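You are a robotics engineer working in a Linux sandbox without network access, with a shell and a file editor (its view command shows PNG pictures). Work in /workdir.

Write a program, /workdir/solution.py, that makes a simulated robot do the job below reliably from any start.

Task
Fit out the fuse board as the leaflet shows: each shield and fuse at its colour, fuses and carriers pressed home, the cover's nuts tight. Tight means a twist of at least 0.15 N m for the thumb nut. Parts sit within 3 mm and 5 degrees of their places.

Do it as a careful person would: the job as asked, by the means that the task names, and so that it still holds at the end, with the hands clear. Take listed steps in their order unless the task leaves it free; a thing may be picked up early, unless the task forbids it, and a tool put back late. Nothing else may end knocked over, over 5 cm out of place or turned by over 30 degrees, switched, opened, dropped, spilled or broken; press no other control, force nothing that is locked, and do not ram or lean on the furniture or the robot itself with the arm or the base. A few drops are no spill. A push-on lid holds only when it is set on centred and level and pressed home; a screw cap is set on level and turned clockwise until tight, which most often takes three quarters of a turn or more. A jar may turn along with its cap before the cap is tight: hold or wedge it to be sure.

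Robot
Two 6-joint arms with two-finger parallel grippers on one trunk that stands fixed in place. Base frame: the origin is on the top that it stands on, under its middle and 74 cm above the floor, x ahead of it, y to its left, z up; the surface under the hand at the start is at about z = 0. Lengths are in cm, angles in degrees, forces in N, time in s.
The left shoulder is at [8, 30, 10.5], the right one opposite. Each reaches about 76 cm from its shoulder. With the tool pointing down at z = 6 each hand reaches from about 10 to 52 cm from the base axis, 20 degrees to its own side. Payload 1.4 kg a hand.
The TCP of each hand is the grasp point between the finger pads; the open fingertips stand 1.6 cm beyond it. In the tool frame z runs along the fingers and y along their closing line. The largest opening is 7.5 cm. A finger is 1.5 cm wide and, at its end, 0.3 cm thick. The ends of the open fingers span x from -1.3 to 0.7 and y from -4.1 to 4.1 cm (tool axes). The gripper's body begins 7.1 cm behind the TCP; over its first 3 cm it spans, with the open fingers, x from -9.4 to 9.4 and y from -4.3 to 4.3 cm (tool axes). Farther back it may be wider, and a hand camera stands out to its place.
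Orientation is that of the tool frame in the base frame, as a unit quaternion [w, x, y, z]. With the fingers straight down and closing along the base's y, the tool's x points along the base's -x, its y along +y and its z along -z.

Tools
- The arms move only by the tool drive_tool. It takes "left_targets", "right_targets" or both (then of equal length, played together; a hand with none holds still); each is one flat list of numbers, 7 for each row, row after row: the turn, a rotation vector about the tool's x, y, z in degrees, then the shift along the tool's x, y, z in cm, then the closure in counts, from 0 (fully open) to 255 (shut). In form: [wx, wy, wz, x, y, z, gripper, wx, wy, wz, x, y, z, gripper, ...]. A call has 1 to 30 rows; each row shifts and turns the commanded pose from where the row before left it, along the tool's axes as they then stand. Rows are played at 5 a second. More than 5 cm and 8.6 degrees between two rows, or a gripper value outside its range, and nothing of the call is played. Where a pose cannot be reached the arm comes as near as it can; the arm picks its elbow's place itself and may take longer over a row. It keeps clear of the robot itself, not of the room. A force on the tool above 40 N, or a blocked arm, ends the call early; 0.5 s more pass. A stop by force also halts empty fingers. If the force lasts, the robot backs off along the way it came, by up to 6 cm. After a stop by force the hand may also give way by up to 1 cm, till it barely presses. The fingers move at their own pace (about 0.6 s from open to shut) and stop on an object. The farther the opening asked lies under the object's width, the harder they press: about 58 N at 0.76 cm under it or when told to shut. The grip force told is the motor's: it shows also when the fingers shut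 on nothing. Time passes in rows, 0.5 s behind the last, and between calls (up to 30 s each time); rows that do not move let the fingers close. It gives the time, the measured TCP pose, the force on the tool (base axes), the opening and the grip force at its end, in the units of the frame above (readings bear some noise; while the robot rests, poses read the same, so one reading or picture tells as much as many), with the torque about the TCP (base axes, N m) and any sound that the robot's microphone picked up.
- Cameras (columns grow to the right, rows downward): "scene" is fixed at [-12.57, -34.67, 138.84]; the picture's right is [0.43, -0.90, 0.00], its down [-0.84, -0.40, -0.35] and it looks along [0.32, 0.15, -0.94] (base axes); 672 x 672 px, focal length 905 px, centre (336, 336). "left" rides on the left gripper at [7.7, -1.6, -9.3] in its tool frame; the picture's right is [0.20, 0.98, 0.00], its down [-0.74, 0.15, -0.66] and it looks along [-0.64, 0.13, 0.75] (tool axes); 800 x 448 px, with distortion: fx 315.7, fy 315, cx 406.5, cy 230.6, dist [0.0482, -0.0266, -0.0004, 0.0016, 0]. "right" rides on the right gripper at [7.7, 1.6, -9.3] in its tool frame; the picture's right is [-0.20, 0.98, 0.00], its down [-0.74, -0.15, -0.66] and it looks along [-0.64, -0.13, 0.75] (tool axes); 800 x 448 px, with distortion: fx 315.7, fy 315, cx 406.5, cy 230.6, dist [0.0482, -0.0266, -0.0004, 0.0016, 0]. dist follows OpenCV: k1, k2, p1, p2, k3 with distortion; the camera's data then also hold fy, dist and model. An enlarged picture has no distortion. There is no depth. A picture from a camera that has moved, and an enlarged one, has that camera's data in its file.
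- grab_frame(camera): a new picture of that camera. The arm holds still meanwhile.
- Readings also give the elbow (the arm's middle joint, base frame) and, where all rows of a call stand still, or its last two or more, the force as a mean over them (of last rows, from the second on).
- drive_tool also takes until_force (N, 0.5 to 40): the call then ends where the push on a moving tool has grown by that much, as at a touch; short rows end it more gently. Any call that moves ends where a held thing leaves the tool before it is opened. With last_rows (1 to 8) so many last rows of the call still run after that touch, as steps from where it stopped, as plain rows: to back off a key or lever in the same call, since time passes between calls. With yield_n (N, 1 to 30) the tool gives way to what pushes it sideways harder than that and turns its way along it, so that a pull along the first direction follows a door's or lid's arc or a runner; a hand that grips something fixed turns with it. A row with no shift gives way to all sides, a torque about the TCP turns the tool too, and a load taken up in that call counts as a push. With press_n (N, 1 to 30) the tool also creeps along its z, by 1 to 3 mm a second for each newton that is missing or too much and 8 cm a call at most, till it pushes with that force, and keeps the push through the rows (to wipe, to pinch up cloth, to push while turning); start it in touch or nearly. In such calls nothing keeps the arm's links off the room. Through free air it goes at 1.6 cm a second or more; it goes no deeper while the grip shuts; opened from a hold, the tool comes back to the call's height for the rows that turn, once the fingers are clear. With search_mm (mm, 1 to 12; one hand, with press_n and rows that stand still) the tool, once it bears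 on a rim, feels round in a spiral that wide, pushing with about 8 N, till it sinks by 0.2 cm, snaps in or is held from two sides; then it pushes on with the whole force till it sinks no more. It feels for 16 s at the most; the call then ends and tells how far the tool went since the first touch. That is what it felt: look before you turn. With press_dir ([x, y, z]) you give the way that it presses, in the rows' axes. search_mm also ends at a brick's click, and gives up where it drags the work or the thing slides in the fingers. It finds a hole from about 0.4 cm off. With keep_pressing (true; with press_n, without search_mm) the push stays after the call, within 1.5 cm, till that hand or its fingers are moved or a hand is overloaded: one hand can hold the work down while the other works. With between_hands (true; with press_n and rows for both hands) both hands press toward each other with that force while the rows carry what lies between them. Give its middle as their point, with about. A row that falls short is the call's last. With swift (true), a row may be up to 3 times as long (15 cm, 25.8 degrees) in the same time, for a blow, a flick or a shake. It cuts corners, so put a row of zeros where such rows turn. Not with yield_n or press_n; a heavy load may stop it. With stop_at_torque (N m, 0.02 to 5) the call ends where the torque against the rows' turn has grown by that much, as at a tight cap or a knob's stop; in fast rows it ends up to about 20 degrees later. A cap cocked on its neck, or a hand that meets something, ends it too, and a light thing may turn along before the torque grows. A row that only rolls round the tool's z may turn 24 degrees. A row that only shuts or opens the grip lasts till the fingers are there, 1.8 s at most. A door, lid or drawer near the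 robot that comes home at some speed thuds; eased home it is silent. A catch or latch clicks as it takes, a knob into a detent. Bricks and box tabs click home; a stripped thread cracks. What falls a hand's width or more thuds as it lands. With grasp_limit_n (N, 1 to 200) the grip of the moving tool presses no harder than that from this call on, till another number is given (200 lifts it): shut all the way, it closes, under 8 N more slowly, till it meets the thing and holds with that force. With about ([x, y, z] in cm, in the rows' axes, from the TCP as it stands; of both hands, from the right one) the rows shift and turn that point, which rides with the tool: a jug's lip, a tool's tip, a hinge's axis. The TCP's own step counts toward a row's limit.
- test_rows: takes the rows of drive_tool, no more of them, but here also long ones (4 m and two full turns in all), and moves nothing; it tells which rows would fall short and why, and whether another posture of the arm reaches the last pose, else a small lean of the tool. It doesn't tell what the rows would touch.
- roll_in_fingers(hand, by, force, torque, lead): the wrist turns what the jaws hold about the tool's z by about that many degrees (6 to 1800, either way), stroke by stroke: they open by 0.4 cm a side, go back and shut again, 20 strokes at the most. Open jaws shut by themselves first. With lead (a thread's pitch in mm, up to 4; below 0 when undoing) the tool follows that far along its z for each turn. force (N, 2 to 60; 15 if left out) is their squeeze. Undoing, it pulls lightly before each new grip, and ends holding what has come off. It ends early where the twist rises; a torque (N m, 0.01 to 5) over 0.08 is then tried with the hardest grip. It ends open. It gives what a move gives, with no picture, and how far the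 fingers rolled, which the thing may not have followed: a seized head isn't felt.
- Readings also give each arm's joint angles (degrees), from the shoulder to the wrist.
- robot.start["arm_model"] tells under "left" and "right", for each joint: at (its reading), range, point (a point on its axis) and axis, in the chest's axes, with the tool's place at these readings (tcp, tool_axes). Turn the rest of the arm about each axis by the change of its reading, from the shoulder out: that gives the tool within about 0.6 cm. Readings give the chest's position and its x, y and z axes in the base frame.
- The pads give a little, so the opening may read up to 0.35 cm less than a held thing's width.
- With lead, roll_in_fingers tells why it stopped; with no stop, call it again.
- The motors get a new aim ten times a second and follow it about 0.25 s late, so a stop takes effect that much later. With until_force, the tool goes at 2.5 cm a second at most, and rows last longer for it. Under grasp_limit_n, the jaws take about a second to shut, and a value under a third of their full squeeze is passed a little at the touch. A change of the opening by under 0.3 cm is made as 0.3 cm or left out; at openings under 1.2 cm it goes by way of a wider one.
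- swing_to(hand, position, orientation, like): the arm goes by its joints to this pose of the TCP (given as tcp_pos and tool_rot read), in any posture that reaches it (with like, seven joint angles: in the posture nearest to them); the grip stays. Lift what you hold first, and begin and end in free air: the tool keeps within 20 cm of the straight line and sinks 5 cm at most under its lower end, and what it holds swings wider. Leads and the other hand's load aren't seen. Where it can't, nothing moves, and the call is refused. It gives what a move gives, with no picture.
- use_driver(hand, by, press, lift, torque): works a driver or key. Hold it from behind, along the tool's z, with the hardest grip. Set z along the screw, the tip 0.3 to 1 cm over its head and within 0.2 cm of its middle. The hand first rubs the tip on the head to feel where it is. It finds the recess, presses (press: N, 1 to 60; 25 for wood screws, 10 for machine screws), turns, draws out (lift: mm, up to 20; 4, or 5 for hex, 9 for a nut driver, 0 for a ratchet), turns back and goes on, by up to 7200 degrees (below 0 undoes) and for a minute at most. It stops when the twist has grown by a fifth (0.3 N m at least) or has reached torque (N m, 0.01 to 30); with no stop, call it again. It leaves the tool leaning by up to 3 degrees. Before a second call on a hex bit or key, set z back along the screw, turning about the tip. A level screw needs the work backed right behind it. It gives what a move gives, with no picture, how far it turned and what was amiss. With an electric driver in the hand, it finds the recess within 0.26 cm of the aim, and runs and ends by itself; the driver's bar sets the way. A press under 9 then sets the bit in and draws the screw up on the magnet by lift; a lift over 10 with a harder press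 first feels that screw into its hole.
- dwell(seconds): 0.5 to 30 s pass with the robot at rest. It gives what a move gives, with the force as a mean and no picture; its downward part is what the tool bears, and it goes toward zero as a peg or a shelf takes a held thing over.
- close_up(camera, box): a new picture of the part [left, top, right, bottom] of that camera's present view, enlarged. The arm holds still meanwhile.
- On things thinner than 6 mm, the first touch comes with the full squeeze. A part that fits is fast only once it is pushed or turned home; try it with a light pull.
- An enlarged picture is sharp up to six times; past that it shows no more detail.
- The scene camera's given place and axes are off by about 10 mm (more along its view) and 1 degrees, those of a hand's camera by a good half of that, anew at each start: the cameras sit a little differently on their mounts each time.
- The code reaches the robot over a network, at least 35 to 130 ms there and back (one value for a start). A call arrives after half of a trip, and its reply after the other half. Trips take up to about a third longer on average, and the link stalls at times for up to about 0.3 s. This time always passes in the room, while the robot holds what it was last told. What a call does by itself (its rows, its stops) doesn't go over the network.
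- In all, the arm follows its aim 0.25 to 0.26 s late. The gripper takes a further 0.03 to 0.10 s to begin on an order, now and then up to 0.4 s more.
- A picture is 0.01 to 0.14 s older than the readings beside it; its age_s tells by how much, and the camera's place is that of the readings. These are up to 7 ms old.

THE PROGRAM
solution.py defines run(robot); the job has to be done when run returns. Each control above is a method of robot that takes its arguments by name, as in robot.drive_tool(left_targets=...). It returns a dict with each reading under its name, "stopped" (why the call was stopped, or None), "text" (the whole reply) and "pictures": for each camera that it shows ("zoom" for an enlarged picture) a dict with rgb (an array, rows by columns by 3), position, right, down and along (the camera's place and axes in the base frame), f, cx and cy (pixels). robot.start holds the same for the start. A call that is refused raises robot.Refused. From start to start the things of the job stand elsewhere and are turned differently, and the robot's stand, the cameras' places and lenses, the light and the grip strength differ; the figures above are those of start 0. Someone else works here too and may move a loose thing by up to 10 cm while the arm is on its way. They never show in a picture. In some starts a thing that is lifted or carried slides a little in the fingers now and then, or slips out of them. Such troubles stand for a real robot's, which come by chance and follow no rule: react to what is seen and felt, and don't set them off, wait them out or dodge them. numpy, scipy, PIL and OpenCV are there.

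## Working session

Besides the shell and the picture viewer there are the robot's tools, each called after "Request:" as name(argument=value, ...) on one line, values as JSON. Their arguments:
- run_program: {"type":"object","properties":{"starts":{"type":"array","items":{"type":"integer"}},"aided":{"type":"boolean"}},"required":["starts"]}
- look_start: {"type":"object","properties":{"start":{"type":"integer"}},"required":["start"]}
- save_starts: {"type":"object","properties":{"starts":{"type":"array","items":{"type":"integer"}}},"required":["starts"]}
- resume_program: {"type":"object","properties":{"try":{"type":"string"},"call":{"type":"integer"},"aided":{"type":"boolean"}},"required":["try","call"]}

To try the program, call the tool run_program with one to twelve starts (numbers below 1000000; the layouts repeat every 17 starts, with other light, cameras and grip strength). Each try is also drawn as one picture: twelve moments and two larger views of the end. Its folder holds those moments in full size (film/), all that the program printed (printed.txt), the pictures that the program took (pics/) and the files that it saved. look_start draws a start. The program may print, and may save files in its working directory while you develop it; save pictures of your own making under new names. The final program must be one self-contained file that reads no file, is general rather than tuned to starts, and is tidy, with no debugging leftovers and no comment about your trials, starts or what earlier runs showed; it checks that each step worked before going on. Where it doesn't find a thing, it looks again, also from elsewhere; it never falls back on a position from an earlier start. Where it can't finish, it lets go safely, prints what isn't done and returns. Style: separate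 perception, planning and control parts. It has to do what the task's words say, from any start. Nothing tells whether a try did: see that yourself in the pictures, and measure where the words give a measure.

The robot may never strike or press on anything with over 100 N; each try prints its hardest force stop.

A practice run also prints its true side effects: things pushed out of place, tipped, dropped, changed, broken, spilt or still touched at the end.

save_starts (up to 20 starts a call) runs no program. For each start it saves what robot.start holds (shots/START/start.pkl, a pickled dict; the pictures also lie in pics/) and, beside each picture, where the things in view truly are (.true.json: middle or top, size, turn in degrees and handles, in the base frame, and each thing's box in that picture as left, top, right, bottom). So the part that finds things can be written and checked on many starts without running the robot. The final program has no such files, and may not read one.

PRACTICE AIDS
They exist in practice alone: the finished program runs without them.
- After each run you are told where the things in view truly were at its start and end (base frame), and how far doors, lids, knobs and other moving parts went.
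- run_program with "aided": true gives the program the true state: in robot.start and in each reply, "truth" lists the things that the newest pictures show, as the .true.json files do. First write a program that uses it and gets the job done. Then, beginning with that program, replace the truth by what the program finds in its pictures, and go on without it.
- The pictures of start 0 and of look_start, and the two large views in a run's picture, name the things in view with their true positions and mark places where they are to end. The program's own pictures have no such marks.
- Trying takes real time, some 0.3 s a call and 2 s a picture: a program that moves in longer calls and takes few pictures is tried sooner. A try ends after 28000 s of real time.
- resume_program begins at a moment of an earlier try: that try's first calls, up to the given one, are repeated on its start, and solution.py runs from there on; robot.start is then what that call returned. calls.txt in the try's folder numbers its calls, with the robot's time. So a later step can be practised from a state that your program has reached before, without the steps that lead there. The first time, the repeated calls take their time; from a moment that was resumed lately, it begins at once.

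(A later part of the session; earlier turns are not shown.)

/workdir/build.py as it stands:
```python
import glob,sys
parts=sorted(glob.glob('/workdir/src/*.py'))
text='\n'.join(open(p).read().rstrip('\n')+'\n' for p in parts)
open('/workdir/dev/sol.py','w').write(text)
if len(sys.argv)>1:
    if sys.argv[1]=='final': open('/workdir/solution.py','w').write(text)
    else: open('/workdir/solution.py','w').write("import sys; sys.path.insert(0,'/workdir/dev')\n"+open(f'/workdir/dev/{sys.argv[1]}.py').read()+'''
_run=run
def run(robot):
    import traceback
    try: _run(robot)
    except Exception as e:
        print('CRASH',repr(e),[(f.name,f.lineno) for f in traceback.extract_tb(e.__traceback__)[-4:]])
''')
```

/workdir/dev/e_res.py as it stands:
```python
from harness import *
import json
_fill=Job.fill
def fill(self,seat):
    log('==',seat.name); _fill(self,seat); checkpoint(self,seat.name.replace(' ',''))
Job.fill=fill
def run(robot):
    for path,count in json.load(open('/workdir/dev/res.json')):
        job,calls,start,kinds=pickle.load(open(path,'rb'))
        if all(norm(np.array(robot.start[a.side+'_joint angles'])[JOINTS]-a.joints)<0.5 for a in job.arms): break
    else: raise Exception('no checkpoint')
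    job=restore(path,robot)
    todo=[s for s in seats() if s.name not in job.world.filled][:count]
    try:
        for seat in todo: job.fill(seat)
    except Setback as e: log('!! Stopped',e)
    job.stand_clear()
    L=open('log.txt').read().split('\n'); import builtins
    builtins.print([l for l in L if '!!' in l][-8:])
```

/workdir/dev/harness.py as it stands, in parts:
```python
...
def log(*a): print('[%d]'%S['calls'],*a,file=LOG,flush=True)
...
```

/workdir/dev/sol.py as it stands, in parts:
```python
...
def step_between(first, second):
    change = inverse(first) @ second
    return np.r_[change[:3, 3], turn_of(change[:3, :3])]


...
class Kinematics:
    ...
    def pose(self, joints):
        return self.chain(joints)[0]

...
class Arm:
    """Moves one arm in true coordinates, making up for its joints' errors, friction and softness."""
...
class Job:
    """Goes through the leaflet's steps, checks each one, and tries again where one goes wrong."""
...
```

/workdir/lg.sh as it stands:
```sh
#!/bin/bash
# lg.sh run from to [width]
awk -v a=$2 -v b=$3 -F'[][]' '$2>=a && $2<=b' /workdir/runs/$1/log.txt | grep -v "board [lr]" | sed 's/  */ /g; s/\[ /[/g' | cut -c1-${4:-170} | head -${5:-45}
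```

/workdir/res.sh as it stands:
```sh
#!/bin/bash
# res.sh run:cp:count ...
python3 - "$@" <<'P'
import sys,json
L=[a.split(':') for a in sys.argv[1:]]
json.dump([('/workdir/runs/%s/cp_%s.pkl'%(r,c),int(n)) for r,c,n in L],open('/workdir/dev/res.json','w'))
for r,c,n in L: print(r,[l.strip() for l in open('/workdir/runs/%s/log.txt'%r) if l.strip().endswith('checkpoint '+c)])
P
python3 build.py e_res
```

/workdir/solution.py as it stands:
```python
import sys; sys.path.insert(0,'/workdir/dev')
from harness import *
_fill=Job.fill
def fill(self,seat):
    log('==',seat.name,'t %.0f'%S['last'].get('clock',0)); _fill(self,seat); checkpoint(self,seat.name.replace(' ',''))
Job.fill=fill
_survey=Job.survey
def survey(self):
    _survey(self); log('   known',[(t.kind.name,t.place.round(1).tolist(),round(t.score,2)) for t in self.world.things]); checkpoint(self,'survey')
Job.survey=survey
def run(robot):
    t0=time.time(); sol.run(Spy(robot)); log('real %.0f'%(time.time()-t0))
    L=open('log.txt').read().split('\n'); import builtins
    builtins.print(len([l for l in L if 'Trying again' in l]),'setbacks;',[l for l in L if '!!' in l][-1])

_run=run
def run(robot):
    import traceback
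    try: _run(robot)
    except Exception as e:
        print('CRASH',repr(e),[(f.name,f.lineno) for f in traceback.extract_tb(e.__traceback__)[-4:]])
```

View /workdir/v/a.png

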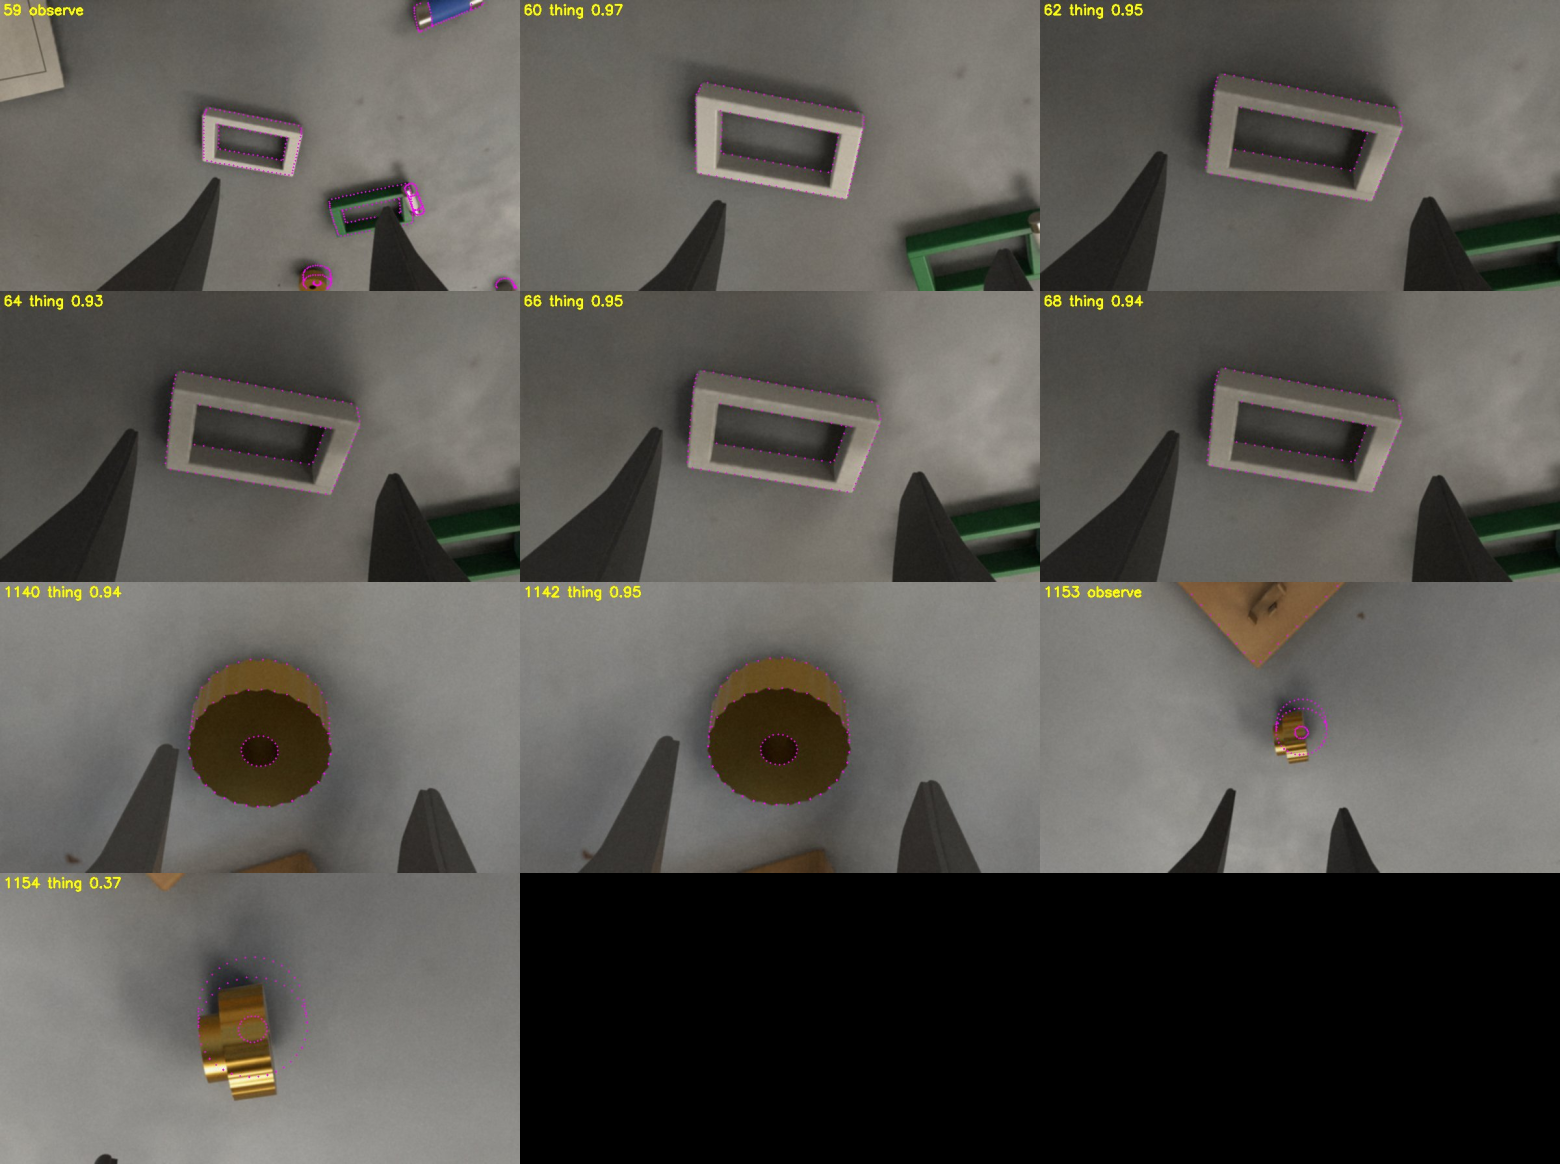

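```bash
cd /workdir && cat > dev/e_23.py <<'E'
from e_res import *
import e_res
sol.ATTEMPTS=1
_f=Arm.follow
def follow(self,path,*a,**k):
    try: _f(self,path,*a,**k)
    finally: log('      go',self.kin.pose(path[-1])[:3,3],'off',step_between(self.kin.pose(path[-1]),self.tool),'aim-j',self.aim-self.joints,'j',self.joints.round(0),'F',self.force,'lag',self.lag[1],self.lag[-1])
Arm.follow=follow
def put(self,*a): raise SystemError
Job.bring=put
run=e_res.run
E
./res.sh 059_start100:survey:1 059_start100:cover:1; python3 build.py e_23
```

```text
059_start100 ['[56] checkpoint survey']
059_start100 ['[1130] checkpoint cover']
```

Request:
resume_program(try="059_start100", call=56, aided=true)

```text
start 100: the program ran to its end; ended at 96 s after 16 calls; force stops 0; side effects: fuse shield is still touched; picture: runs/060_start100/film.png
truly, at the start (base frame, cm): white fuse shield middle [44.7, 56.2, 0.5], turned -86.0 degrees; blue fuse shield middle [48.4, 41.3, 0.5], turned -132.0 degrees; red fuse shield middle [49.8, 74.4, 0.5], turned -4.0 degrees; green fuse shield middle [36.2, 59.1, 0.5], turned -58.0 degrees; fuse cover middle [47.4, 1.8, 2.6], turned 128.0 degrees; white cartridge fuse middle [34.6, 57.0, 1.3], turned -137.0 degrees; blue cartridge fuse middle [37.9, 47.4, 0.5], turned 126.0 degrees; red cartridge fuse middle [20.7, 64.8, 0.6], turned -124.0 degrees; green cartridge fuse middle [25.3, 53.1, 0.8], turned -166.0 degrees; fuse carrier middle [14.0, 25.0, 1.6], turned 38.0 degrees; fuse carrier middle [17.1, 7.2, 1.6], turned -135.0 degrees; fuse carrier middle [32.8, 4.9, 1.6], turned -126.0 degrees; fuse carrier middle [10.1, 3.3, 1.6], turned 28.0 degrees; thumb nut middle [37.8, 67.4, 0.7], turned -38.0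 degrees; thumb nut middle [12.6, 59.8, 0.7], turned -70.0 degrees; fuse rest middle [21.0, 53.9, 1.2], turned -71.0 degrees
truly, at the end (base frame, cm): white fuse shield middle [44.4, 56.2, 2.7], turned -86.0 degrees; blue fuse shield middle [48.4, 41.3, 0.5], turned -132.0 degrees; red fuse shield middle [49.8, 74.4, 0.5], turned -4.0 degrees; green fuse shield middle [36.2, 59.1, 0.5], turned -58.0 degrees; fuse cover middle [47.4, 1.8, 2.6], turned 128.0 degrees; white cartridge fuse middle [34.6, 57.0, 1.3], turned -137.0 degrees; blue cartridge fuse middle [37.9, 47.4, 0.5], turned 126.0 degrees; red cartridge fuse middle [20.7, 64.8, 0.6], turned -124.0 degrees; green cartridge fuse middle [25.3, 53.1, 0.8], turned -166.0 degrees; fuse carrier middle [14.0, 25.0, 1.6], turned 38.0 degrees; fuse carrier middle [17.1, 7.2, 1.6], turned -135.0 degrees; fuse carrier middle [32.8, 4.9, 1.6], turned -126.0 degrees; fuse carrier middle [10.1, 3.3, 1.6], turned 28.0 degrees; thumb nut middle [37.8, 67.4, 0.7], turned -38.0 degrees; thumb nut middle [12.6, 59.8, 0.7], turned -70.0 degrees; fuse rest middle [21.0, 53.9, 1.2], turned -71.0 degrees
CRASH SystemError() [('run', 15), ('fill', 5), ('fill', 2443), ('put', 10)]
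```

```bash
cd /workdir && ./lg.sh 060_start100 56 90 260 22
```

```text
[56] == white shield
[56] choose white shield [43.84 56.19 0.5 ] left cost 0.4 open 6.9 skew 0 lean 5 direct
[57] go [41.71 54.61 8.33] off [0.21 0.07 -0.28 -0.01 -0.15 -0.06] aim-j [-0.04 1.06 -0.93 0.34 0.1 0.05] j [-38. 42. 57. 78. 94. 55.] F [-2.9 -2.6 -1.1] lag [0.2 0.45 0.5 0.45 0.25 0.35] [0.2 0.45 0.5 0.45 0.25 0.35]
[59] observe 0.5s 
[60] thing l 0.97 [44.31 56.01 0.97] slope 0.7 yaw 94.0 white shield -> [44.22 55.97 0.5 ] 0 94 0.97
[61] go [44.22 55.86 4.02] off [-0.05 -0.08 -0.28 0.17 0.06 -0.23] aim-j [0.24 0.36 0.33 -1.03 -0.1 0.17] j [-37. 50. 51. 75. 94. 55.] F [-2.4 -1.1 0.4] lag [0.2 0.45 0.5 0.45 0.25 0.35] [0.2 0.45 0.5 0.45 0.25 0.35]
[62] thing l 0.96 [44.27 55.85 0.5 ] slope 0.4 yaw 94.0 white shield -> [44.28 55.86 0.49] 0 94 0.96
[63] go [44.29 55.75 4.02] off [0.07 0.04 0.33 -0.34 0.02 -0.12] aim-j [0.13 -0.64 0.11 -0.14 0.08 -0.02] j [-37. 50. 52. 74. 94. 55.] F [0.8 0.5 0.1] lag [0.2 0.45 0.5 0.45 0.25 0.35] [0.2 0.45 0.5 0.45 0.25 0.35]
[64] thing l 0.94 [44.29 55.89 0.52] slope 0.4 yaw 94.0 white shield -> [44.26 55.91 0.5 ] 0 94 0.94
[65] go [44.27 55.8 4.03] off [0.1 0.01 -0.1 -0.1 0.3 0.03] aim-j [-0.24 -0.6 -0.04 -0.08 -0.06 -0.38] j [-37. 50. 51. 75. 94. 55.] F [-0.5 -0.5 -0.1] lag [0.2 0.45 0.5 0.45 0.25 0.35] [0.2 0.45 0.5 0.45 0.25 0.35]
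[66] thing l 0.94 [44.27 55.9 0.46] slope 0.3 yaw 94.0 white shield -> [44.27 55.92 0.48] 0 94 0.94
[67] go [44.28 55.81 1.8 ] off [-0.03 0.17 0.11 -0.35 -0.08 0.08] aim-j [-0.16 0.47 0.25 -0.43 -0.01 -0.28] j [-37. 50. 57. 69. 94. 55.] F [0.6 0.4 2.2] lag [0.2 0.45 0.5 0.45 0.25 0.35] [0.2 0.45 0.5 0.45 0.25 0.35]
[68] go [44.28 55.81 1.8 ] off [-0.08 -0.17 -0.11 0.35 -0.25 -0.04] aim-j [0.15 0.49 -0.26 -0.25 -0.27 0.3 ] j [-37. 50. 56. 69. 94. 55.] F [-0.6 0.2 -0.1] lag [0.2 0.45 0.5 0.45 0.25 0.35] [0.2 0.45 0.5 0.45 0.25 0.35]
[69] go [44.28 55.81 1.8 ] off [0.01 0.01 0.08 -0.05 -0.05 -0.01] aim-j [-0.22 0.46 0.31 0.64 -0.32 -0.38] j [-37. 50. 57. 69. 94. 55.] F [3.2 2.1 2.4] lag [0.17 0.45 0.5 0.45 0.25 0.31] [0.2 0.45 0.33 0.45 0.27 0.35]
[70] shut z 1.72 F [-0.28 -0.3 0.13] w 5.21
[71] go [44.28 55.81 4. ] off [0.22 0.19 0.13 -0.65 0.15 0.12] aim-j [-0.17 0.47 -0.71 0.32 0.01 -0.09] j [-37. 50. 52. 75. 94. 55.] F [-1.7 -1.3 0.2] lag [0.17 0.45 0.37 0.59 0.25 0.31] [0.22 0.45 0.33 0.45 0.27 0.37]
[72] held l 0.89 [44.07 55.81 2.69] slope 0.8 yaw 93.8 grip [-0.22 0. 1.17 0.07 -4.56 -0.07] w 5.21
```

Request:
resume_program(try="059_start100", call=1130, aided=true)

```text
start 100: the program ran to its end; ended at 1342 s after 18 calls; force stops 1, the hardest at 40 N; side effects: none; picture: runs/061_start100/film.png
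truly, at the start (base frame, cm): white fuse shield middle [44.7, 56.2, 0.5], turned -86.0 degrees; blue fuse shield middle [48.4, 41.3, 0.5], turned -132.0 degrees; red fuse shield middle [49.8, 74.4, 0.5], turned -4.0 degrees; green fuse shield middle [36.2, 59.1, 0.5], turned -58.0 degrees; fuse cover middle [47.4, 1.8, 2.6], turned 128.0 degrees; white cartridge fuse middle [34.6, 57.0, 1.3], turned -137.0 degrees; blue cartridge fuse middle [37.9, 47.4, 0.5], turned 126.0 degrees; red cartridge fuse middle [20.7, 64.8, 0.6], turned -124.0 degrees; green cartridge fuse middle [25.3, 53.1, 0.8], turned -166.0 degrees; fuse carrier middle [14.0, 25.0, 1.6], turned 38.0 degrees; fuse carrier middle [17.1, 7.2, 1.6], turned -135.0 degrees; fuse carrier middle [32.8, 4.9, 1.6], turned -126.0 degrees; fuse carrier middle [10.1, 3.3, 1.6], turned 28.0 degrees; thumb nut middle [37.8, 67.4, 0.7], turned -38.0 degrees; thumb nut middle [12.6, 59.8, 0.7], turned -70.0 degrees; fuse rest middle [21.0, 53.9, 1.2], turned -71.0 degrees
truly, at the end (base frame, cm): white fuse shield middle [32.5, 35.2, 4.7], turned -90.0 degrees; red fuse shield middle [32.5, 28.2, 4.7], turned 90.0 degrees; green fuse shield middle [32.5, 25.0, 4.7], turned 90.0 degrees; fuse cover middle [32.5, 30.1, 8.3], turned 89.0 degrees; white cartridge fuse middle [32.4, 35.1, 6.5], turned 90.0 degrees; red cartridge fuse middle [32.5, 28.3, 6.8], turned 90.0 degrees; green cartridge fuse middle [32.4, 24.9, 7.0], turned 90.0 degrees; fuse carrier middle [32.5, 24.9, 6.8], turned 90.0 degrees; fuse carrier middle [32.5, 35.1, 6.8], turned 90.0 degrees; fuse carrier middle [32.5, 31.7, 6.8], turned 90.0 degrees; fuse carrier middle [32.5, 28.3, 6.8], turned 90.0 degrees; thumb nut middle [37.8,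 67.4, 0.7], turned -38.0 degrees; thumb nut middle [12.5, 60.2, 1.1], turned -17.0 degrees; fuse rest middle [20.7, 53.9, 1.2], turned -73.0 degrees
["[1147] !! Trying again: the fingers didn't get hold of the nut", "[1147] !! Stopped the left nut couldn't be fitted"]
```

```bash
cd /workdir && ./lg.sh 061_start100 1130 1190 260 22; ./lg.sh 059_start100 1130 1136 200; grep "thing l.*nut ->" runs/059_start100/log.txt | head -12 | cut -c1-100
```

```text
[1130] == left nut
[1130] choose nut [11.96 60.19 0.7 ] left cost 0.3 open 3.7 skew 0 lean 0 direct
[1131] go [11.96 60.19 8.32] off [0.01 0.41 -0.38 -1.32 0.5 0.09] aim-j [-0.27 0.48 -0.56 0.66 -0.06 -0.19] j [-71. 8. 105. 65. 90. -89.] F [-0.7 -2.1 -0.5] lag [0.62 0.06 0.07 0.02 0.49 0.35] [0.03 0.68 0.85 0.99 0.01 0.05]
[1133] observe 0.2s 
[1134] thing l 0.95 [12.07 60.09 0.68] slope 0.9 yaw 2.5 nut -> [12.06 60.09 0.7 ] 0 3 0.95
[1135] go [12.06 60.09 4.02] off [0.15 0.65 -0.35 -1.58 0.34 -0.23] aim-j [-0.17 0.29 0.54 -0.05 -0.42 0.25] j [-71. 11. 112. 55. 90. -89.] F [-0.2 0.1 0.9] lag [0.62 0.06 0.07 0.02 0.49 0.35] [0.03 0.68 0.85 0.99 0.01 0.05]
[1136] thing l 0.94 [12.02 60.01 0.83] slope 1.5 yaw 2.7 nut -> [12.08 59.99 0.7 ] 0 3 0.94
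[1137] go [12.08 59.99 4.02] off [-0.17 0.3 -0.14 -0.38 0.16 0.29] aim-j [0.22 0.09 0.6 0.08 -0.19 0.14] j [-70. 11. 112. 56. 90. -89.] F [-0.9 0.3 1.8] lag [0.62 0.06 0.07 0.02 0.49 0.35] [0.03 0.68 0.85 0.99 0.01 0.05]
[1138] thing l 0.95 [11.97 59.97 0.8 ] slope 1.4 yaw 2.7 nut -> [12.03 59.95 0.7 ] 0 3 0.95
[1139] go [12.03 59.95 4.02] off [-0.18 0.29 -0.16 -0.23 0.18 0.24] aim-j [-0.44 -0.96 0.75 -0.11 -0.2 -0.22] j [-70. 11. 112. 56. 90. -89.] F [0.7 0.2 -0.2] lag [0.62 0.06 0.07 0.02 0.49 0.35] [0.03 0.68 0.85 0.99 0.01 0.05]
[1140] thing l 0.95 [11.97 59.98 0.81] slope 1.4 yaw 2.6 nut -> [12.03 59.96 0.7 ] 0 3 0.95
[1141] go [12.03 59.95 4.02] off [-0.12 0.44 -0.13 -0.57 0.01 0.25] aim-j [-0.23 -0.97 0.72 -0.73 -0.04 -0. ] j [-70. 11. 112. 56. 90. -89.] F [0. -0.4 -0.9] lag [0.62 0.06 0.07 0.02 0.49 0.35] [0.03 0.68 0.85 0.99 0.01 0.05]
[1142] thing l 0.94 [11.99 59.97 0.79] slope 1.4 yaw 2.9 nut -> [12.04 59.96 0.7 ] 0 3 0.94
[1143] go [12.04 59.96 1.82] off [-0.05 0.32 -0.33 -0.68 0.05 0.1 ] aim-j [-0.15 0.3 0.57 -1.02 -0.12 0.3 ] j [-70. 12. 115. 51. 90. -89.] F [-0.2 -1.2 1.6] lag [0.62 0.06 0.07 0.02 0.49 0.35] [0.03 0.68 0.85 0.99 0.01 0.05]
[1144] go [12.04 59.96 2.15] off [-0.02 0. -0.06 0.01 0.13 -0.12] aim-j [-0.13 -0.67 0.18 -0.09 -0.14 0.09] j [-70. 12. 115. 52. 90. -89.] F [-0.2 -0.5 -0.7] lag [0.62 0.06 0.07 0.02 0.49 0.35] [0.03 0.68 0.85 0.99 0.01 0.05]
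[1145] shut z 2.45 F [-0.59 -1.24 -0.45] w 1.39
[1147] go [12.03 59.96 4.02] off [-0.02 0.48 -0.2 -0.81 0.31 -0.03] aim-j [-0.28 -0.86 -0.23 0.4 -0.44 -0.26] j [-70. 11. 112. 56. 90. -89.] F [0.2 0.3 -1. ] lag [0.62 0.06 0.15 0.01 0.49 0.35] [0.1 0.67 0.85 0.99 0.1 0.05]
[1147] !! Trying again: the fingers didn't get hold of the nut
[1147] !! Stopped the left nut couldn't be fitted
[1148] go [10.17 53.65 15.98] off [-0.36 -0.11 -0.31 0.17 -0.91 0.13] aim-j [-0.24 -0.67 0. 0.1 0.06 0.33] j [-80. -1. 96. 78. 89. -1.] F [1.3 0.7 1.2] lag [0.62 0.06 0.15 0.01 0.49 0.35] [0.1 0.67 0.85 0.99 0.1 0.05]
[1130] seated l 0.72 [31.89 30.1 8.2 ] slope 0.4 yaw 90.0 
[1130] >> seated cover [0.06 0. -0.11 -0.45 -0.17 -0.24] [([32.5, 30.1, 8.3], 90.0, 0, [5.7, 10.9])]
[1130] checkpoint cover
[1130] == left nut t 0
[1130] choose nut [11.96 60.19 0.7 ] left cost 0.3 open 3.7 skew 0 lean 0 direct
[1133] observe 0.2s 
[1134] thing l 0.95 [12.11 60.08 0.69] slope 1.0 yaw 2.5 nut -> [12.11 60.08 0.7 ] 0 3 0.95
[1136] thing l 0.94 [11.98 60.02 0.83] slope 1.4 yaw 2.8 nut -> [12.04 59.99 0.7 ] 0 3 0.94
[1134]    thing l 0.95 [12.11 60.08  0.69] slope 1.0 yaw 2.5 nut -> [12.11 60.08  0.7 ] 0 3 0.95
[1136]    thing l 0.94 [11.98 60.02  0.83] slope 1.4 yaw 2.8 nut -> [12.04 59.99  0.7 ] 0 3 0.94
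[1138]    thing l 0.94 [11.97 59.99  0.85] slope 1.4 yaw 2.7 nut -> [12.04 59.96  0.7 ] 0 3 0.94
[1140]    thing l 0.94 [11.99 59.98  0.8 ] slope 1.3 yaw 2.5 nut -> [12.04 59.96  0.7 ] 0 3 0.94
[1142]    thing l 0.95 [11.97 59.96  0.78] slope 1.1 yaw 2.7 nut -> [12.01 59.94  0.7 ] 0 3 0.95
[1154]    thing l 0.37 [12.   60.16  0.37] slope 2.0 yaw 2.8 nut -> [12.01 59.94  0.7 ] 0 3 0.95
[1159]    thing l 0.93 [37.4  67.61  0.37] slope 1.0 yaw -13.9 nut -> [37.32 67.68  0.7 ] 0 -14 0.93
[1161]    thing l 0.96 [37.41 67.55  0.54] slope 0.6 yaw -13.9 nut -> [37.37 67.61  0.7 ] 0 -14 0.96
[1163]    thing l 0.96 [37.41 67.54  0.61] slope 1.0 yaw -13.9 nut -> [37.39 67.58  0.7 ] 0 -14 0.96
[1376]    thing l 0.38 [11.56 60.11  0.37] slope 2.0 yaw 2.9 nut -> [11.48 59.71  0.7 ] 0 3 0.20
[1445]    thing l 0.21 [19.98 46.06  0.06] slope 0.9 yaw 2.8 nut -> [19.9  45.82  0.7 ] 0 3 0.20
[1637]    thing l 0.20 [19.59 47.22  0.32] slope 0.6 yaw 2.8 nut -> [19.93 45.94  0.7 ] 0 3 0.20
```

```bash
cd /workdir && f(){ ./lg.sh "$@" | grep -v "observe [0-9.]*s $"; }; f 059_start101 135 152 150 12; echo; f 059_start101 320 505 170 70
```

```text
[138] seated r 0.96 [30.73 -25.36 4.73] slope 0.2 yaw 89.1 
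[138] >> seated white shield [0. 0.08 0.03 0.22 -0.04 0.18] [([32.4, -24.9, 4.7], 90.0, 0, [4.2, 5.2])]
[138] checkpoint whiteshield
[138] == blue shield t 0
[138] choose blue shield [36.36 -14.11 0.5 ] right cost 1.4 open 6.9 skew 0 lean 10 direct
[144] observe 0.6s white fuse [41.2, -9.4, 1.1] 0.71
[145] thing r 0.91 [36.18 -14.1 0.3 ] slope 0.0 yaw 68.6 blue shield -> [36.15 -14.13 0.38] 0 69 0.91
[147] thing r 0.90 [36.07 -14.12 0.35] slope 0.2 yaw 68.6 blue shield -> [36.06 -14.13 0.4 ] 0 69 0.90
[149] !! Trying again: the fingers didn't get hold of the blue shield
[150] choose blue shield [36.06 -14.13 0.4 ] right cost 0.9 open 4.5 skew 0 lean 10 relay

[320] seated r 0.85 [30.78 -35.4 4.69] slope 2.4 yaw -91.2 
[320] >> seated green shield [-0. -0.07 -0.08 -1.08 -1.85 -0.38] [([32.4, -35.0, 4.7], 90.0, 0, [4.2, 5.2])]
[320] checkpoint greenshield
[320] == white fuse t 0
[320] choose white fuse [41.41 -8.04 0.81] right cost 4.0 open 1.6 skew 0 lean 28 relay
[325] thing r 0.62 [42.08 -6.1 -0.08] slope 61.9 yaw 115.8 white fuse -> [42.08 -6.1 -0.08] 61 103 0.62
[325] choose white fuse [42.08 -6.1 -0.08] right cost 1.4 open 2.2 skew 0 lean 24 relay
[329] thing r 0.57 [41.47 -6.71 0.98] slope 44.5 yaw 124.3 white fuse -> [42.08 -6.1 -0.08] 61 103 0.62
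[329] !! Trying again: the white fuse isn't where it was
[331] observe 0.2s white fuse [41.4, -4.2, 1.1] 0.61
[334] choose white fuse [41.43 -4.21 1.13] left cost 1.2 open 2.2 skew 0 lean 20 relay
[341] thing l 0.61 [40.08 -5.95 3.26] slope 30.7 yaw 25.9 white fuse -> [41.78 -4.33 1.07] 48 57 0.59
[341] !! Trying again: the white fuse isn't where it was
[345] observe 0.4s white fuse [50.0, -4.9, 1.1] 0.62
[346] choose white fuse [50.02 -4.91 1.14] left cost 5.8 open 2.3 skew -20 lean 28 relay
[350] thing l 0.62 [49.92 -4.99 1.13] slope 63.7 yaw 81.2 white fuse -> [50.02 -4.91 1.14] 57 85 0.62
[350] !! Trying again: the white fuse isn't where it was
[367] observe 3.2s carrier [32.4, -54.2, 1.6] 0.97
[379] observe 3.5s carrier [32.4, -54.2, 1.6] 0.20
[391] observe 2.4s carrier [32.4, -54.2, 1.6] 0.95
[397] observe 2.0s white fuse [29.7, 0.4, 0.3] 0.87
[398] observe 0.3s nut [27.5, -12.9, 0.7] 0.42
[398] choose white fuse [29.71 0.4 0.32] right cost 3.7 open 3.3 skew 0 lean 0 direct
[402] thing r 0.91 [29.62 0.2 0.2 ] slope 10.1 yaw 156.1 white fuse -> [29.76 0.14 0.51] 10 156 0.91
[402] choose white fuse [29.76 0.14 0.51] right cost 4.7 open 1.2 skew 0 lean 0 relay
[406] thing r 0.95 [29.55 0.18 0.13] slope 0.0 yaw 160.4 white fuse -> [29.51 0.1 0.32] 0 160 0.95
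[406] choose white fuse [29.51 0.1 0.32] right cost 6.8 open 2.9 skew 0 lean 5 direct
[410] thing r 0.93 [29.57 0.19 -0.01] slope 4.3 yaw 162.1 white fuse -> [29.7 0.15 0.32] 0 161 0.73
[412] thing r 0.91 [29.52 0.09 0.04] slope 4.0 yaw 162.8 white fuse -> [29.67 0.04 0.32] 0 161 0.78
[417] lower 1.46 z 1.63 F [-1.3 1.6 6.6] w 2.88
[422] shut z 1.83 F [-0.44 -1.19 0.33] w 2.18
[424] held r 0.86 [29.38 0.13 2.14] slope 0.5 yaw 160.6 grip [-0.01 -0. 1.5 0. 4.93 -0. ] w 2.18
[433] held r 0.80 [31.05 -25.48 8.33] slope 5.0 yaw -90.8 grip [0.02 -0. 1.5 -0. 4.93 0. ] w 2.18
[439] held r 0.91 [30.95 -25.51 7.66] slope 4.8 yaw -90.6 grip [-0.01 -0. 1.5 -0. 4.93 0. ] w 2.18
[447] lower 1.03 z 8.31 F [0.4 -1.9 6.2] w 2.18
[451] held r 0.86 [31.04 -25.02 7.8 ] slope 5.2 yaw -90.9 grip [0.07 0.03 1.39 -0. 4.93 0. ] w 2.18
[461] press z 8.12 F [0.85 1.85 15.75] w 2.18
[462] press z 8.34 F [1.59 0.63 1.29] w 2.18
[465] seated r 0.94 [30.91 -25.26 6.9 ] slope 6.5 yaw -85.6 
[465] >> seated white fuse [0. -0.02 0.46 6.66 -0. 5.31] [([32.4, -24.9, 6.9], -93.0, 108, [6.5, 7.3])]
[471] press z 8.02 F [1.65 0.3 20.08] w 0.0
[472] press z 7.75 F [1.63 0.7 24.08] w 0.0
[473] press z 8.33 F [2.02 -0.55 5.43] w 0.0
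[478] seated r 0.87 [30.95 -25.21 6.46] slope 7.7 yaw -86.1 
[478] >> seated white fuse [-0. -0.03 0.01 7.75 -0. 4.87] [([32.4, -24.9, 6.5], -90.0, 105, [6.1, 6.8])]
[483] press z 7.64 F [2.1 2.22 23.97] w 0.1
[484] press z 7.55 F [1.05 1.91 30.29] w 0.1
[485] press z 8.28 F [0.25 0.46 6.35] w 0.1
[490] seated r 0.85 [30.96 -25.24 6.46] slope 7.8 yaw -85.8 
[490] >> seated white fuse [-0. -0.03 0.02 7.87 -0. 5.17] [([32.4, -24.9, 6.5], -90.0, 104, [6.1, 6.8])]
[496] press z 7.62 F [1.42 1.65 23.13] w 0.0
```

```bash
cd /workdir && wc -l src/* && cat src/50_control.py
```

```text
    20 src/00_head.py
   161 src/10_geometry.py
    84 src/20_shape.py
   223 src/22_things.py
    83 src/24_kinematics.py
   191 src/30_vision.py
    83 src/32_calibration.py
   190 src/34_detect.py
   164 src/36_world.py
   164 src/38_scout.py
   385 src/40_planning.py
   240 src/50_control.py
   479 src/60_job.py
  2467 total

# ======================================================================================
# Control
# ======================================================================================

class Arm:
    """Moves one arm in true coordinates, making up for its joints' errors, friction and softness."""

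    def __init__(self, robot, side, calibration):
        self.robot, self.side, self.calibration = robot, side, calibration
        self.kin = Kinematics(robot.start, side)
        self.lag = {way: np.array([0.2, 0.45, 0.5, 0.45, 0.25, 0.35]) for way in (-1, 1)}
        self.heading = np.zeros(6)
        self.closure = 0
        self.read(robot.start)
        self.take_hold(None, None)
        self.nominal_mount = inverse(self.kin.pose(self.joints)) @ camera_pose(robot.start["pictures"][side])
        self.mount, self.body = self.nominal_mount, body_points(self.nominal_mount[:3, 3])
        self.aim, self.push, self.in_step = self.joints, np.zeros(6), False

    def read(self, reply):
        """Takes the joint angles from a reply, sharpened by the pose that it tells."""
        joints = np.array(reply[self.side + "_joint angles"])[JOINTS]
        pose, jacobian = self.kin.jacobian(joints)
        told = Rotation.from_quat(np.roll(reply[self.side + "_tool_rot"], -1)).as_matrix()
        error = np.r_[reply[self.side + "_tcp_pos"] - pose[:3, 3], turn_of(told @ pose[:3, :3].T)]
        weighted = jacobian.T / np.repeat([0.008, 0.04], 3) ** 2
        self.joints = joints + np.linalg.solve(weighted @ jacobian + np.eye(6) / 0.03 ** 2, weighted @ error)
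        self.opening = reply[self.side + "_grip_width"]
        self.force = np.array(reply.get(self.side + "_mean force", reply[self.side + "_ft_force"]))
        self.twist = reply[self.side + "_wrist_torque"][2]

    def bend(self, joints, heading):
        return self.calibration.bend(self.side, self.kin, joints, heading)

    @property
    def posture(self):
        return self.joints + self.bend(self.joints, self.heading)

    @property
    def tool(self):
        return self.kin.pose(self.posture)

    @property
    def parked(self):
        return np.abs(self.posture - PARKED).max() < 10

    def rows(self, aims, pace, angle=8.0):
        """drive_tool's rows through some joint aims, at most pace cm and angle degrees apart."""
        rows = []
        for first, second in zip([self.aim + self.push] + aims, aims):
            for count in itertools.count(1 + int(np.abs(second - first).max() / angle)):
                poses = [self.kin.pose(joints) for joints in np.linspace(first, second, count + 1)]
                steps = [step_between(*pair) for pair in zip(poses, poses[1:])]
                if all(norm(step[:3]) <= pace and norm(step[3:]) <= angle for step in steps):
                    break
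            rows += [[*step[3:].tolist(), *step[:3].tolist(), self.closure] for step in steps]
        return rows

    def targets(self, rows):
        return {self.side + "_targets": [value for row in rows for value in row]}

    def may_go(self, path):
        """Whether the robot's guard against meeting itself would let the arm come down through some postures."""
        aims = [tucked(self.aim), tucked(path[0])] + [posture - self.bend(posture, np.zeros(6)) for posture in path]
        try:
            return "fall short" not in self.robot.test_rows(**self.targets(self.rows(aims, 25, 50)))["text"]
        except self.robot.Refused:
            return False

    def drive(self, aims, pace=3.5, rest=1, **options):
        """Plays joint aims and then rests for some rows."""
        rows = self.rows(aims, pace) + [[0] * 6 + [self.closure]] * rest
        for first in range(0, len(rows), 30):
            try:
                reply = self.robot.drive_tool(**self.targets(rows[first:first + 30]), **options)
            except self.robot.Refused as refusal:
                self.in_step = False
                raise Setback("the %s arm was refused: %s" % (self.side, refusal)) from None
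            self.read(reply)
            if reply["stopped"] or "out of reach" in reply["text"]:
                self.aim, self.push, self.in_step = self.joints, np.zeros(6), False
                raise Setback("the %s arm stopped: %s" % (self.side, reply["stopped"] or "out of reach"))

    def get_in_step(self):
        """Gives the arm an absolute aim where it stands, so that its aim is known again."""
        pose = self.kin.pose(self.joints)
        orientation = np.roll(Rotation.from_matrix(pose[:3, :3]).as_quat(), 1)
        try:
            reply = self.robot.swing_to(hand=self.side, position=pose[:3, 3].tolist(), orientation=orientation.tolist(),
                                        like=np.insert(self.joints, 2, 0).tolist())
        except self.robot.Refused:
            return
        self.aim, self.push, self.in_step = self.joints, np.zeros(6), not reply["stopped"]
        self.read(reply)

    def manages(self, move, *arguments):
        """Makes a move that the robot may well stop. Tells whether it ran to its end."""
        try:
            move(*arguments)
            return True
        except Setback:
            self.get_in_step()
            return False

    def follow(self, path, pace=3.5, rest=1, **options):
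        """Goes through true postures. Each joint that has to move is led by as much as it trails."""
        aims, aim, last, heading = [], self.aim, self.posture, self.heading
        for posture in path:
            moving = np.abs(posture - last) > 0.035
            heading = np.where(moving, np.sign(posture - last), heading)
            lead = np.where(heading > 0, self.lag[1], -self.lag[-1])
            aim = np.where(moving, posture - self.bend(posture, heading) + lead, aim)
            aim = np.clip(aim, self.kin.limits[:, 0] + 0.3, self.kin.limits[:, 1] - 0.3)
            last = np.where(moving, posture, last)
            aims.append(aim)
        self.heading = heading
        self.drive(aims, pace, rest, **options)
        self.aim, self.push = aim, np.zeros(6)
        if np.abs(aim - self.joints).max() > 6:
            self.aim, self.in_step = self.joints, False
            raise Setback("the %s arm didn't get where it was sent" % self.side)

    def line(self, pose, spacing):
        start, posture, path = self.tool, self.posture, []
        step = step_between(start, pose)
        count = max(1, math.ceil(max(norm(step[:3]) / spacing, norm(step[3:]) / 6)))
        for share in np.arange(1, count + 1) / count:
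            posture = self.kin.solve(stepped(start, step * share), posture)
            if posture is None or np.abs(posture - np.clip(posture, *self.kin.limits.T)).max() > 3:
                raise Setback("the %s arm can't reach along a line" % self.side)
            path.append(posture)
        return path

    def glide(self, pose, pace=1.0, rest=1):
        """Goes straight to a pose, pace cm in a row."""
        self.follow(self.line(pose, pace), max(3 * pace, 1.5), rest)

    def learn_lag(self, before):
        """Notes how far the joints that were last led in free air came to rest behind their aims."""
        for joint in np.flatnonzero(np.abs(self.aim - before) > 1e-6):
            way = int(self.heading[joint])
            trail = np.clip(way * (self.aim[joint] - self.joints[joint]), 0, 1.3)
            self.lag[way][joint] += 0.7 * (trail - self.lag[way][joint])

    def settle(self, pose, tolerance=0.05, tries=3):
        """Creeps onto a nearby pose in free air."""
        for _ in range(tries):
            if close(self.tool, pose, tolerance, 15 * tolerance):
                return
            before = self.aim
            self.glide(pose)
            self.learn_lag(before)

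    def rise(self, height):
        """Goes straight up by a height, or by as much of it as the arm reaches."""
        for share in (1, 0.6, 0.3):
            pose = raised(self.tool, height * share)
            if self.kin.margin(self.kin.solve(pose, self.posture)) > 0.5:
                return self.glide(pose, 0.7)

    def lower(self, pose, stride=0.35, give=0.38):
        """Sinks straight to a pose, unless something holds the tool up. Tells how far above the pose it stays."""
        height = self.tool[2, 3] - pose[2, 3]
        for level in np.linspace(height, 0, 2 + int(abs(height) / stride))[1:]:
            self.glide(raised(pose, level), 0.4)
            before, height = height, self.tool[2, 3] - pose[2, 3]
            if height - level > give and before - height < 0.4 * stride:
                break
        return height

    def press(self, force, steps=5):
        """Leans on what the tool touches with a force (base axes), by bending the joints' springs."""
        jacobian = self.kin.jacobian(self.joints)[1][:3]
        push = np.degrees(jacobian.T @ force / 100) / STIFFNESS
        self.drive([self.aim + self.push + (push - self.push) * (k + 1) / steps for k in range(steps)], 3.5, 2)
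        self.push = push

    def push_down(self, force):
        """Presses down till about that force is felt, however far the thing gives, and lets up again."""
        asked = force
        for _ in range(3):
            if not self.manages(self.press, -Z * asked) or self.force[2] > force - 2.5:
                break
            asked += min(force - self.force[2], 9)
        self.manages(self.press, -Z * (2 + asked - force) * self.push.any())

    def open_to(self, width):
        self.closure = float(np.clip(255 * (1 - width / WIDEST), 0, 255))
        self.drive([], rest=2)

    def shut(self, squeeze):
        """Shuts the fingers. The joints' springs are eased, or the first touch would set the arm sliding."""
        self.closure, eased = 255, self.joints + (self.lag[1] - self.lag[-1]) / 2
        self.drive([eased], rest=2, grasp_limit_n=squeeze)
        self.aim, self.push = eased, np.zeros(6)

    def take_hold(self, thing, hold, askew=False):
        """Notes what the fingers have shut on, its pose in the tool frame, and whether it is jammed askew."""
        self.held, self.hold, self.askew = thing, hold, askew
        self.width, self.droop, self.tries = self.opening, None, 0
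        if thing:
            thing.held = True

    def blocks(self):
        tool = self.tool
        return [solid.at(tool) for solid in hand_solids(round(self.opening, 2))]

    def load(self):
        return [solid.at(self.tool @ self.hold) for solid in self.held.kind.solids] if self.held else []

    def points(self):
        """Points on the hand and on what it holds, in the tool frame."""
        load = [carry(self.hold, skin(self.held.kind))] if self.held else []
        return np.vstack([self.body, finger_points(round(self.opening, 1))] + load)

    def look(self, zoom=1.0, at=None):
        """A view from the hand's camera, enlarged round a point."""
        lens = self.robot.start["pictures"][self.side]
        size, centre = np.array(lens["rgb"].shape[1::-1]), np.array([lens["cx"], lens["cy"]])
        if at is not None:
            ray = carry(inverse(self.tool @ self.mount), at)
            centre = centre + lens["f"] * ray[:2] / max(ray[2], 1)
        half = size / 2 / zoom
        centre = np.clip(centre, half, size - half)
        picture = self.robot.close_up(camera=self.side, box=np.r_[centre - half, centre + half].tolist())["pictures"]["zoom"]
        view = View(picture["rgb"], picture["f"], (picture["cx"], picture["cy"]), camera_pose(picture))
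        self.update(view)
        return view

    def update(self, *views):
        """Puts views that were taken at the present posture where the calibration now has them."""
        for view in views:
            view.pose, view.blocks = self.tool @ self.mount, self.blocks()

    def learn(self, views, seen, height=None):
        learnt = self.calibration.learn(self.side, self.kin, self.joints, self.heading, seen, height)
        self.update(*views)
        return learnt
```

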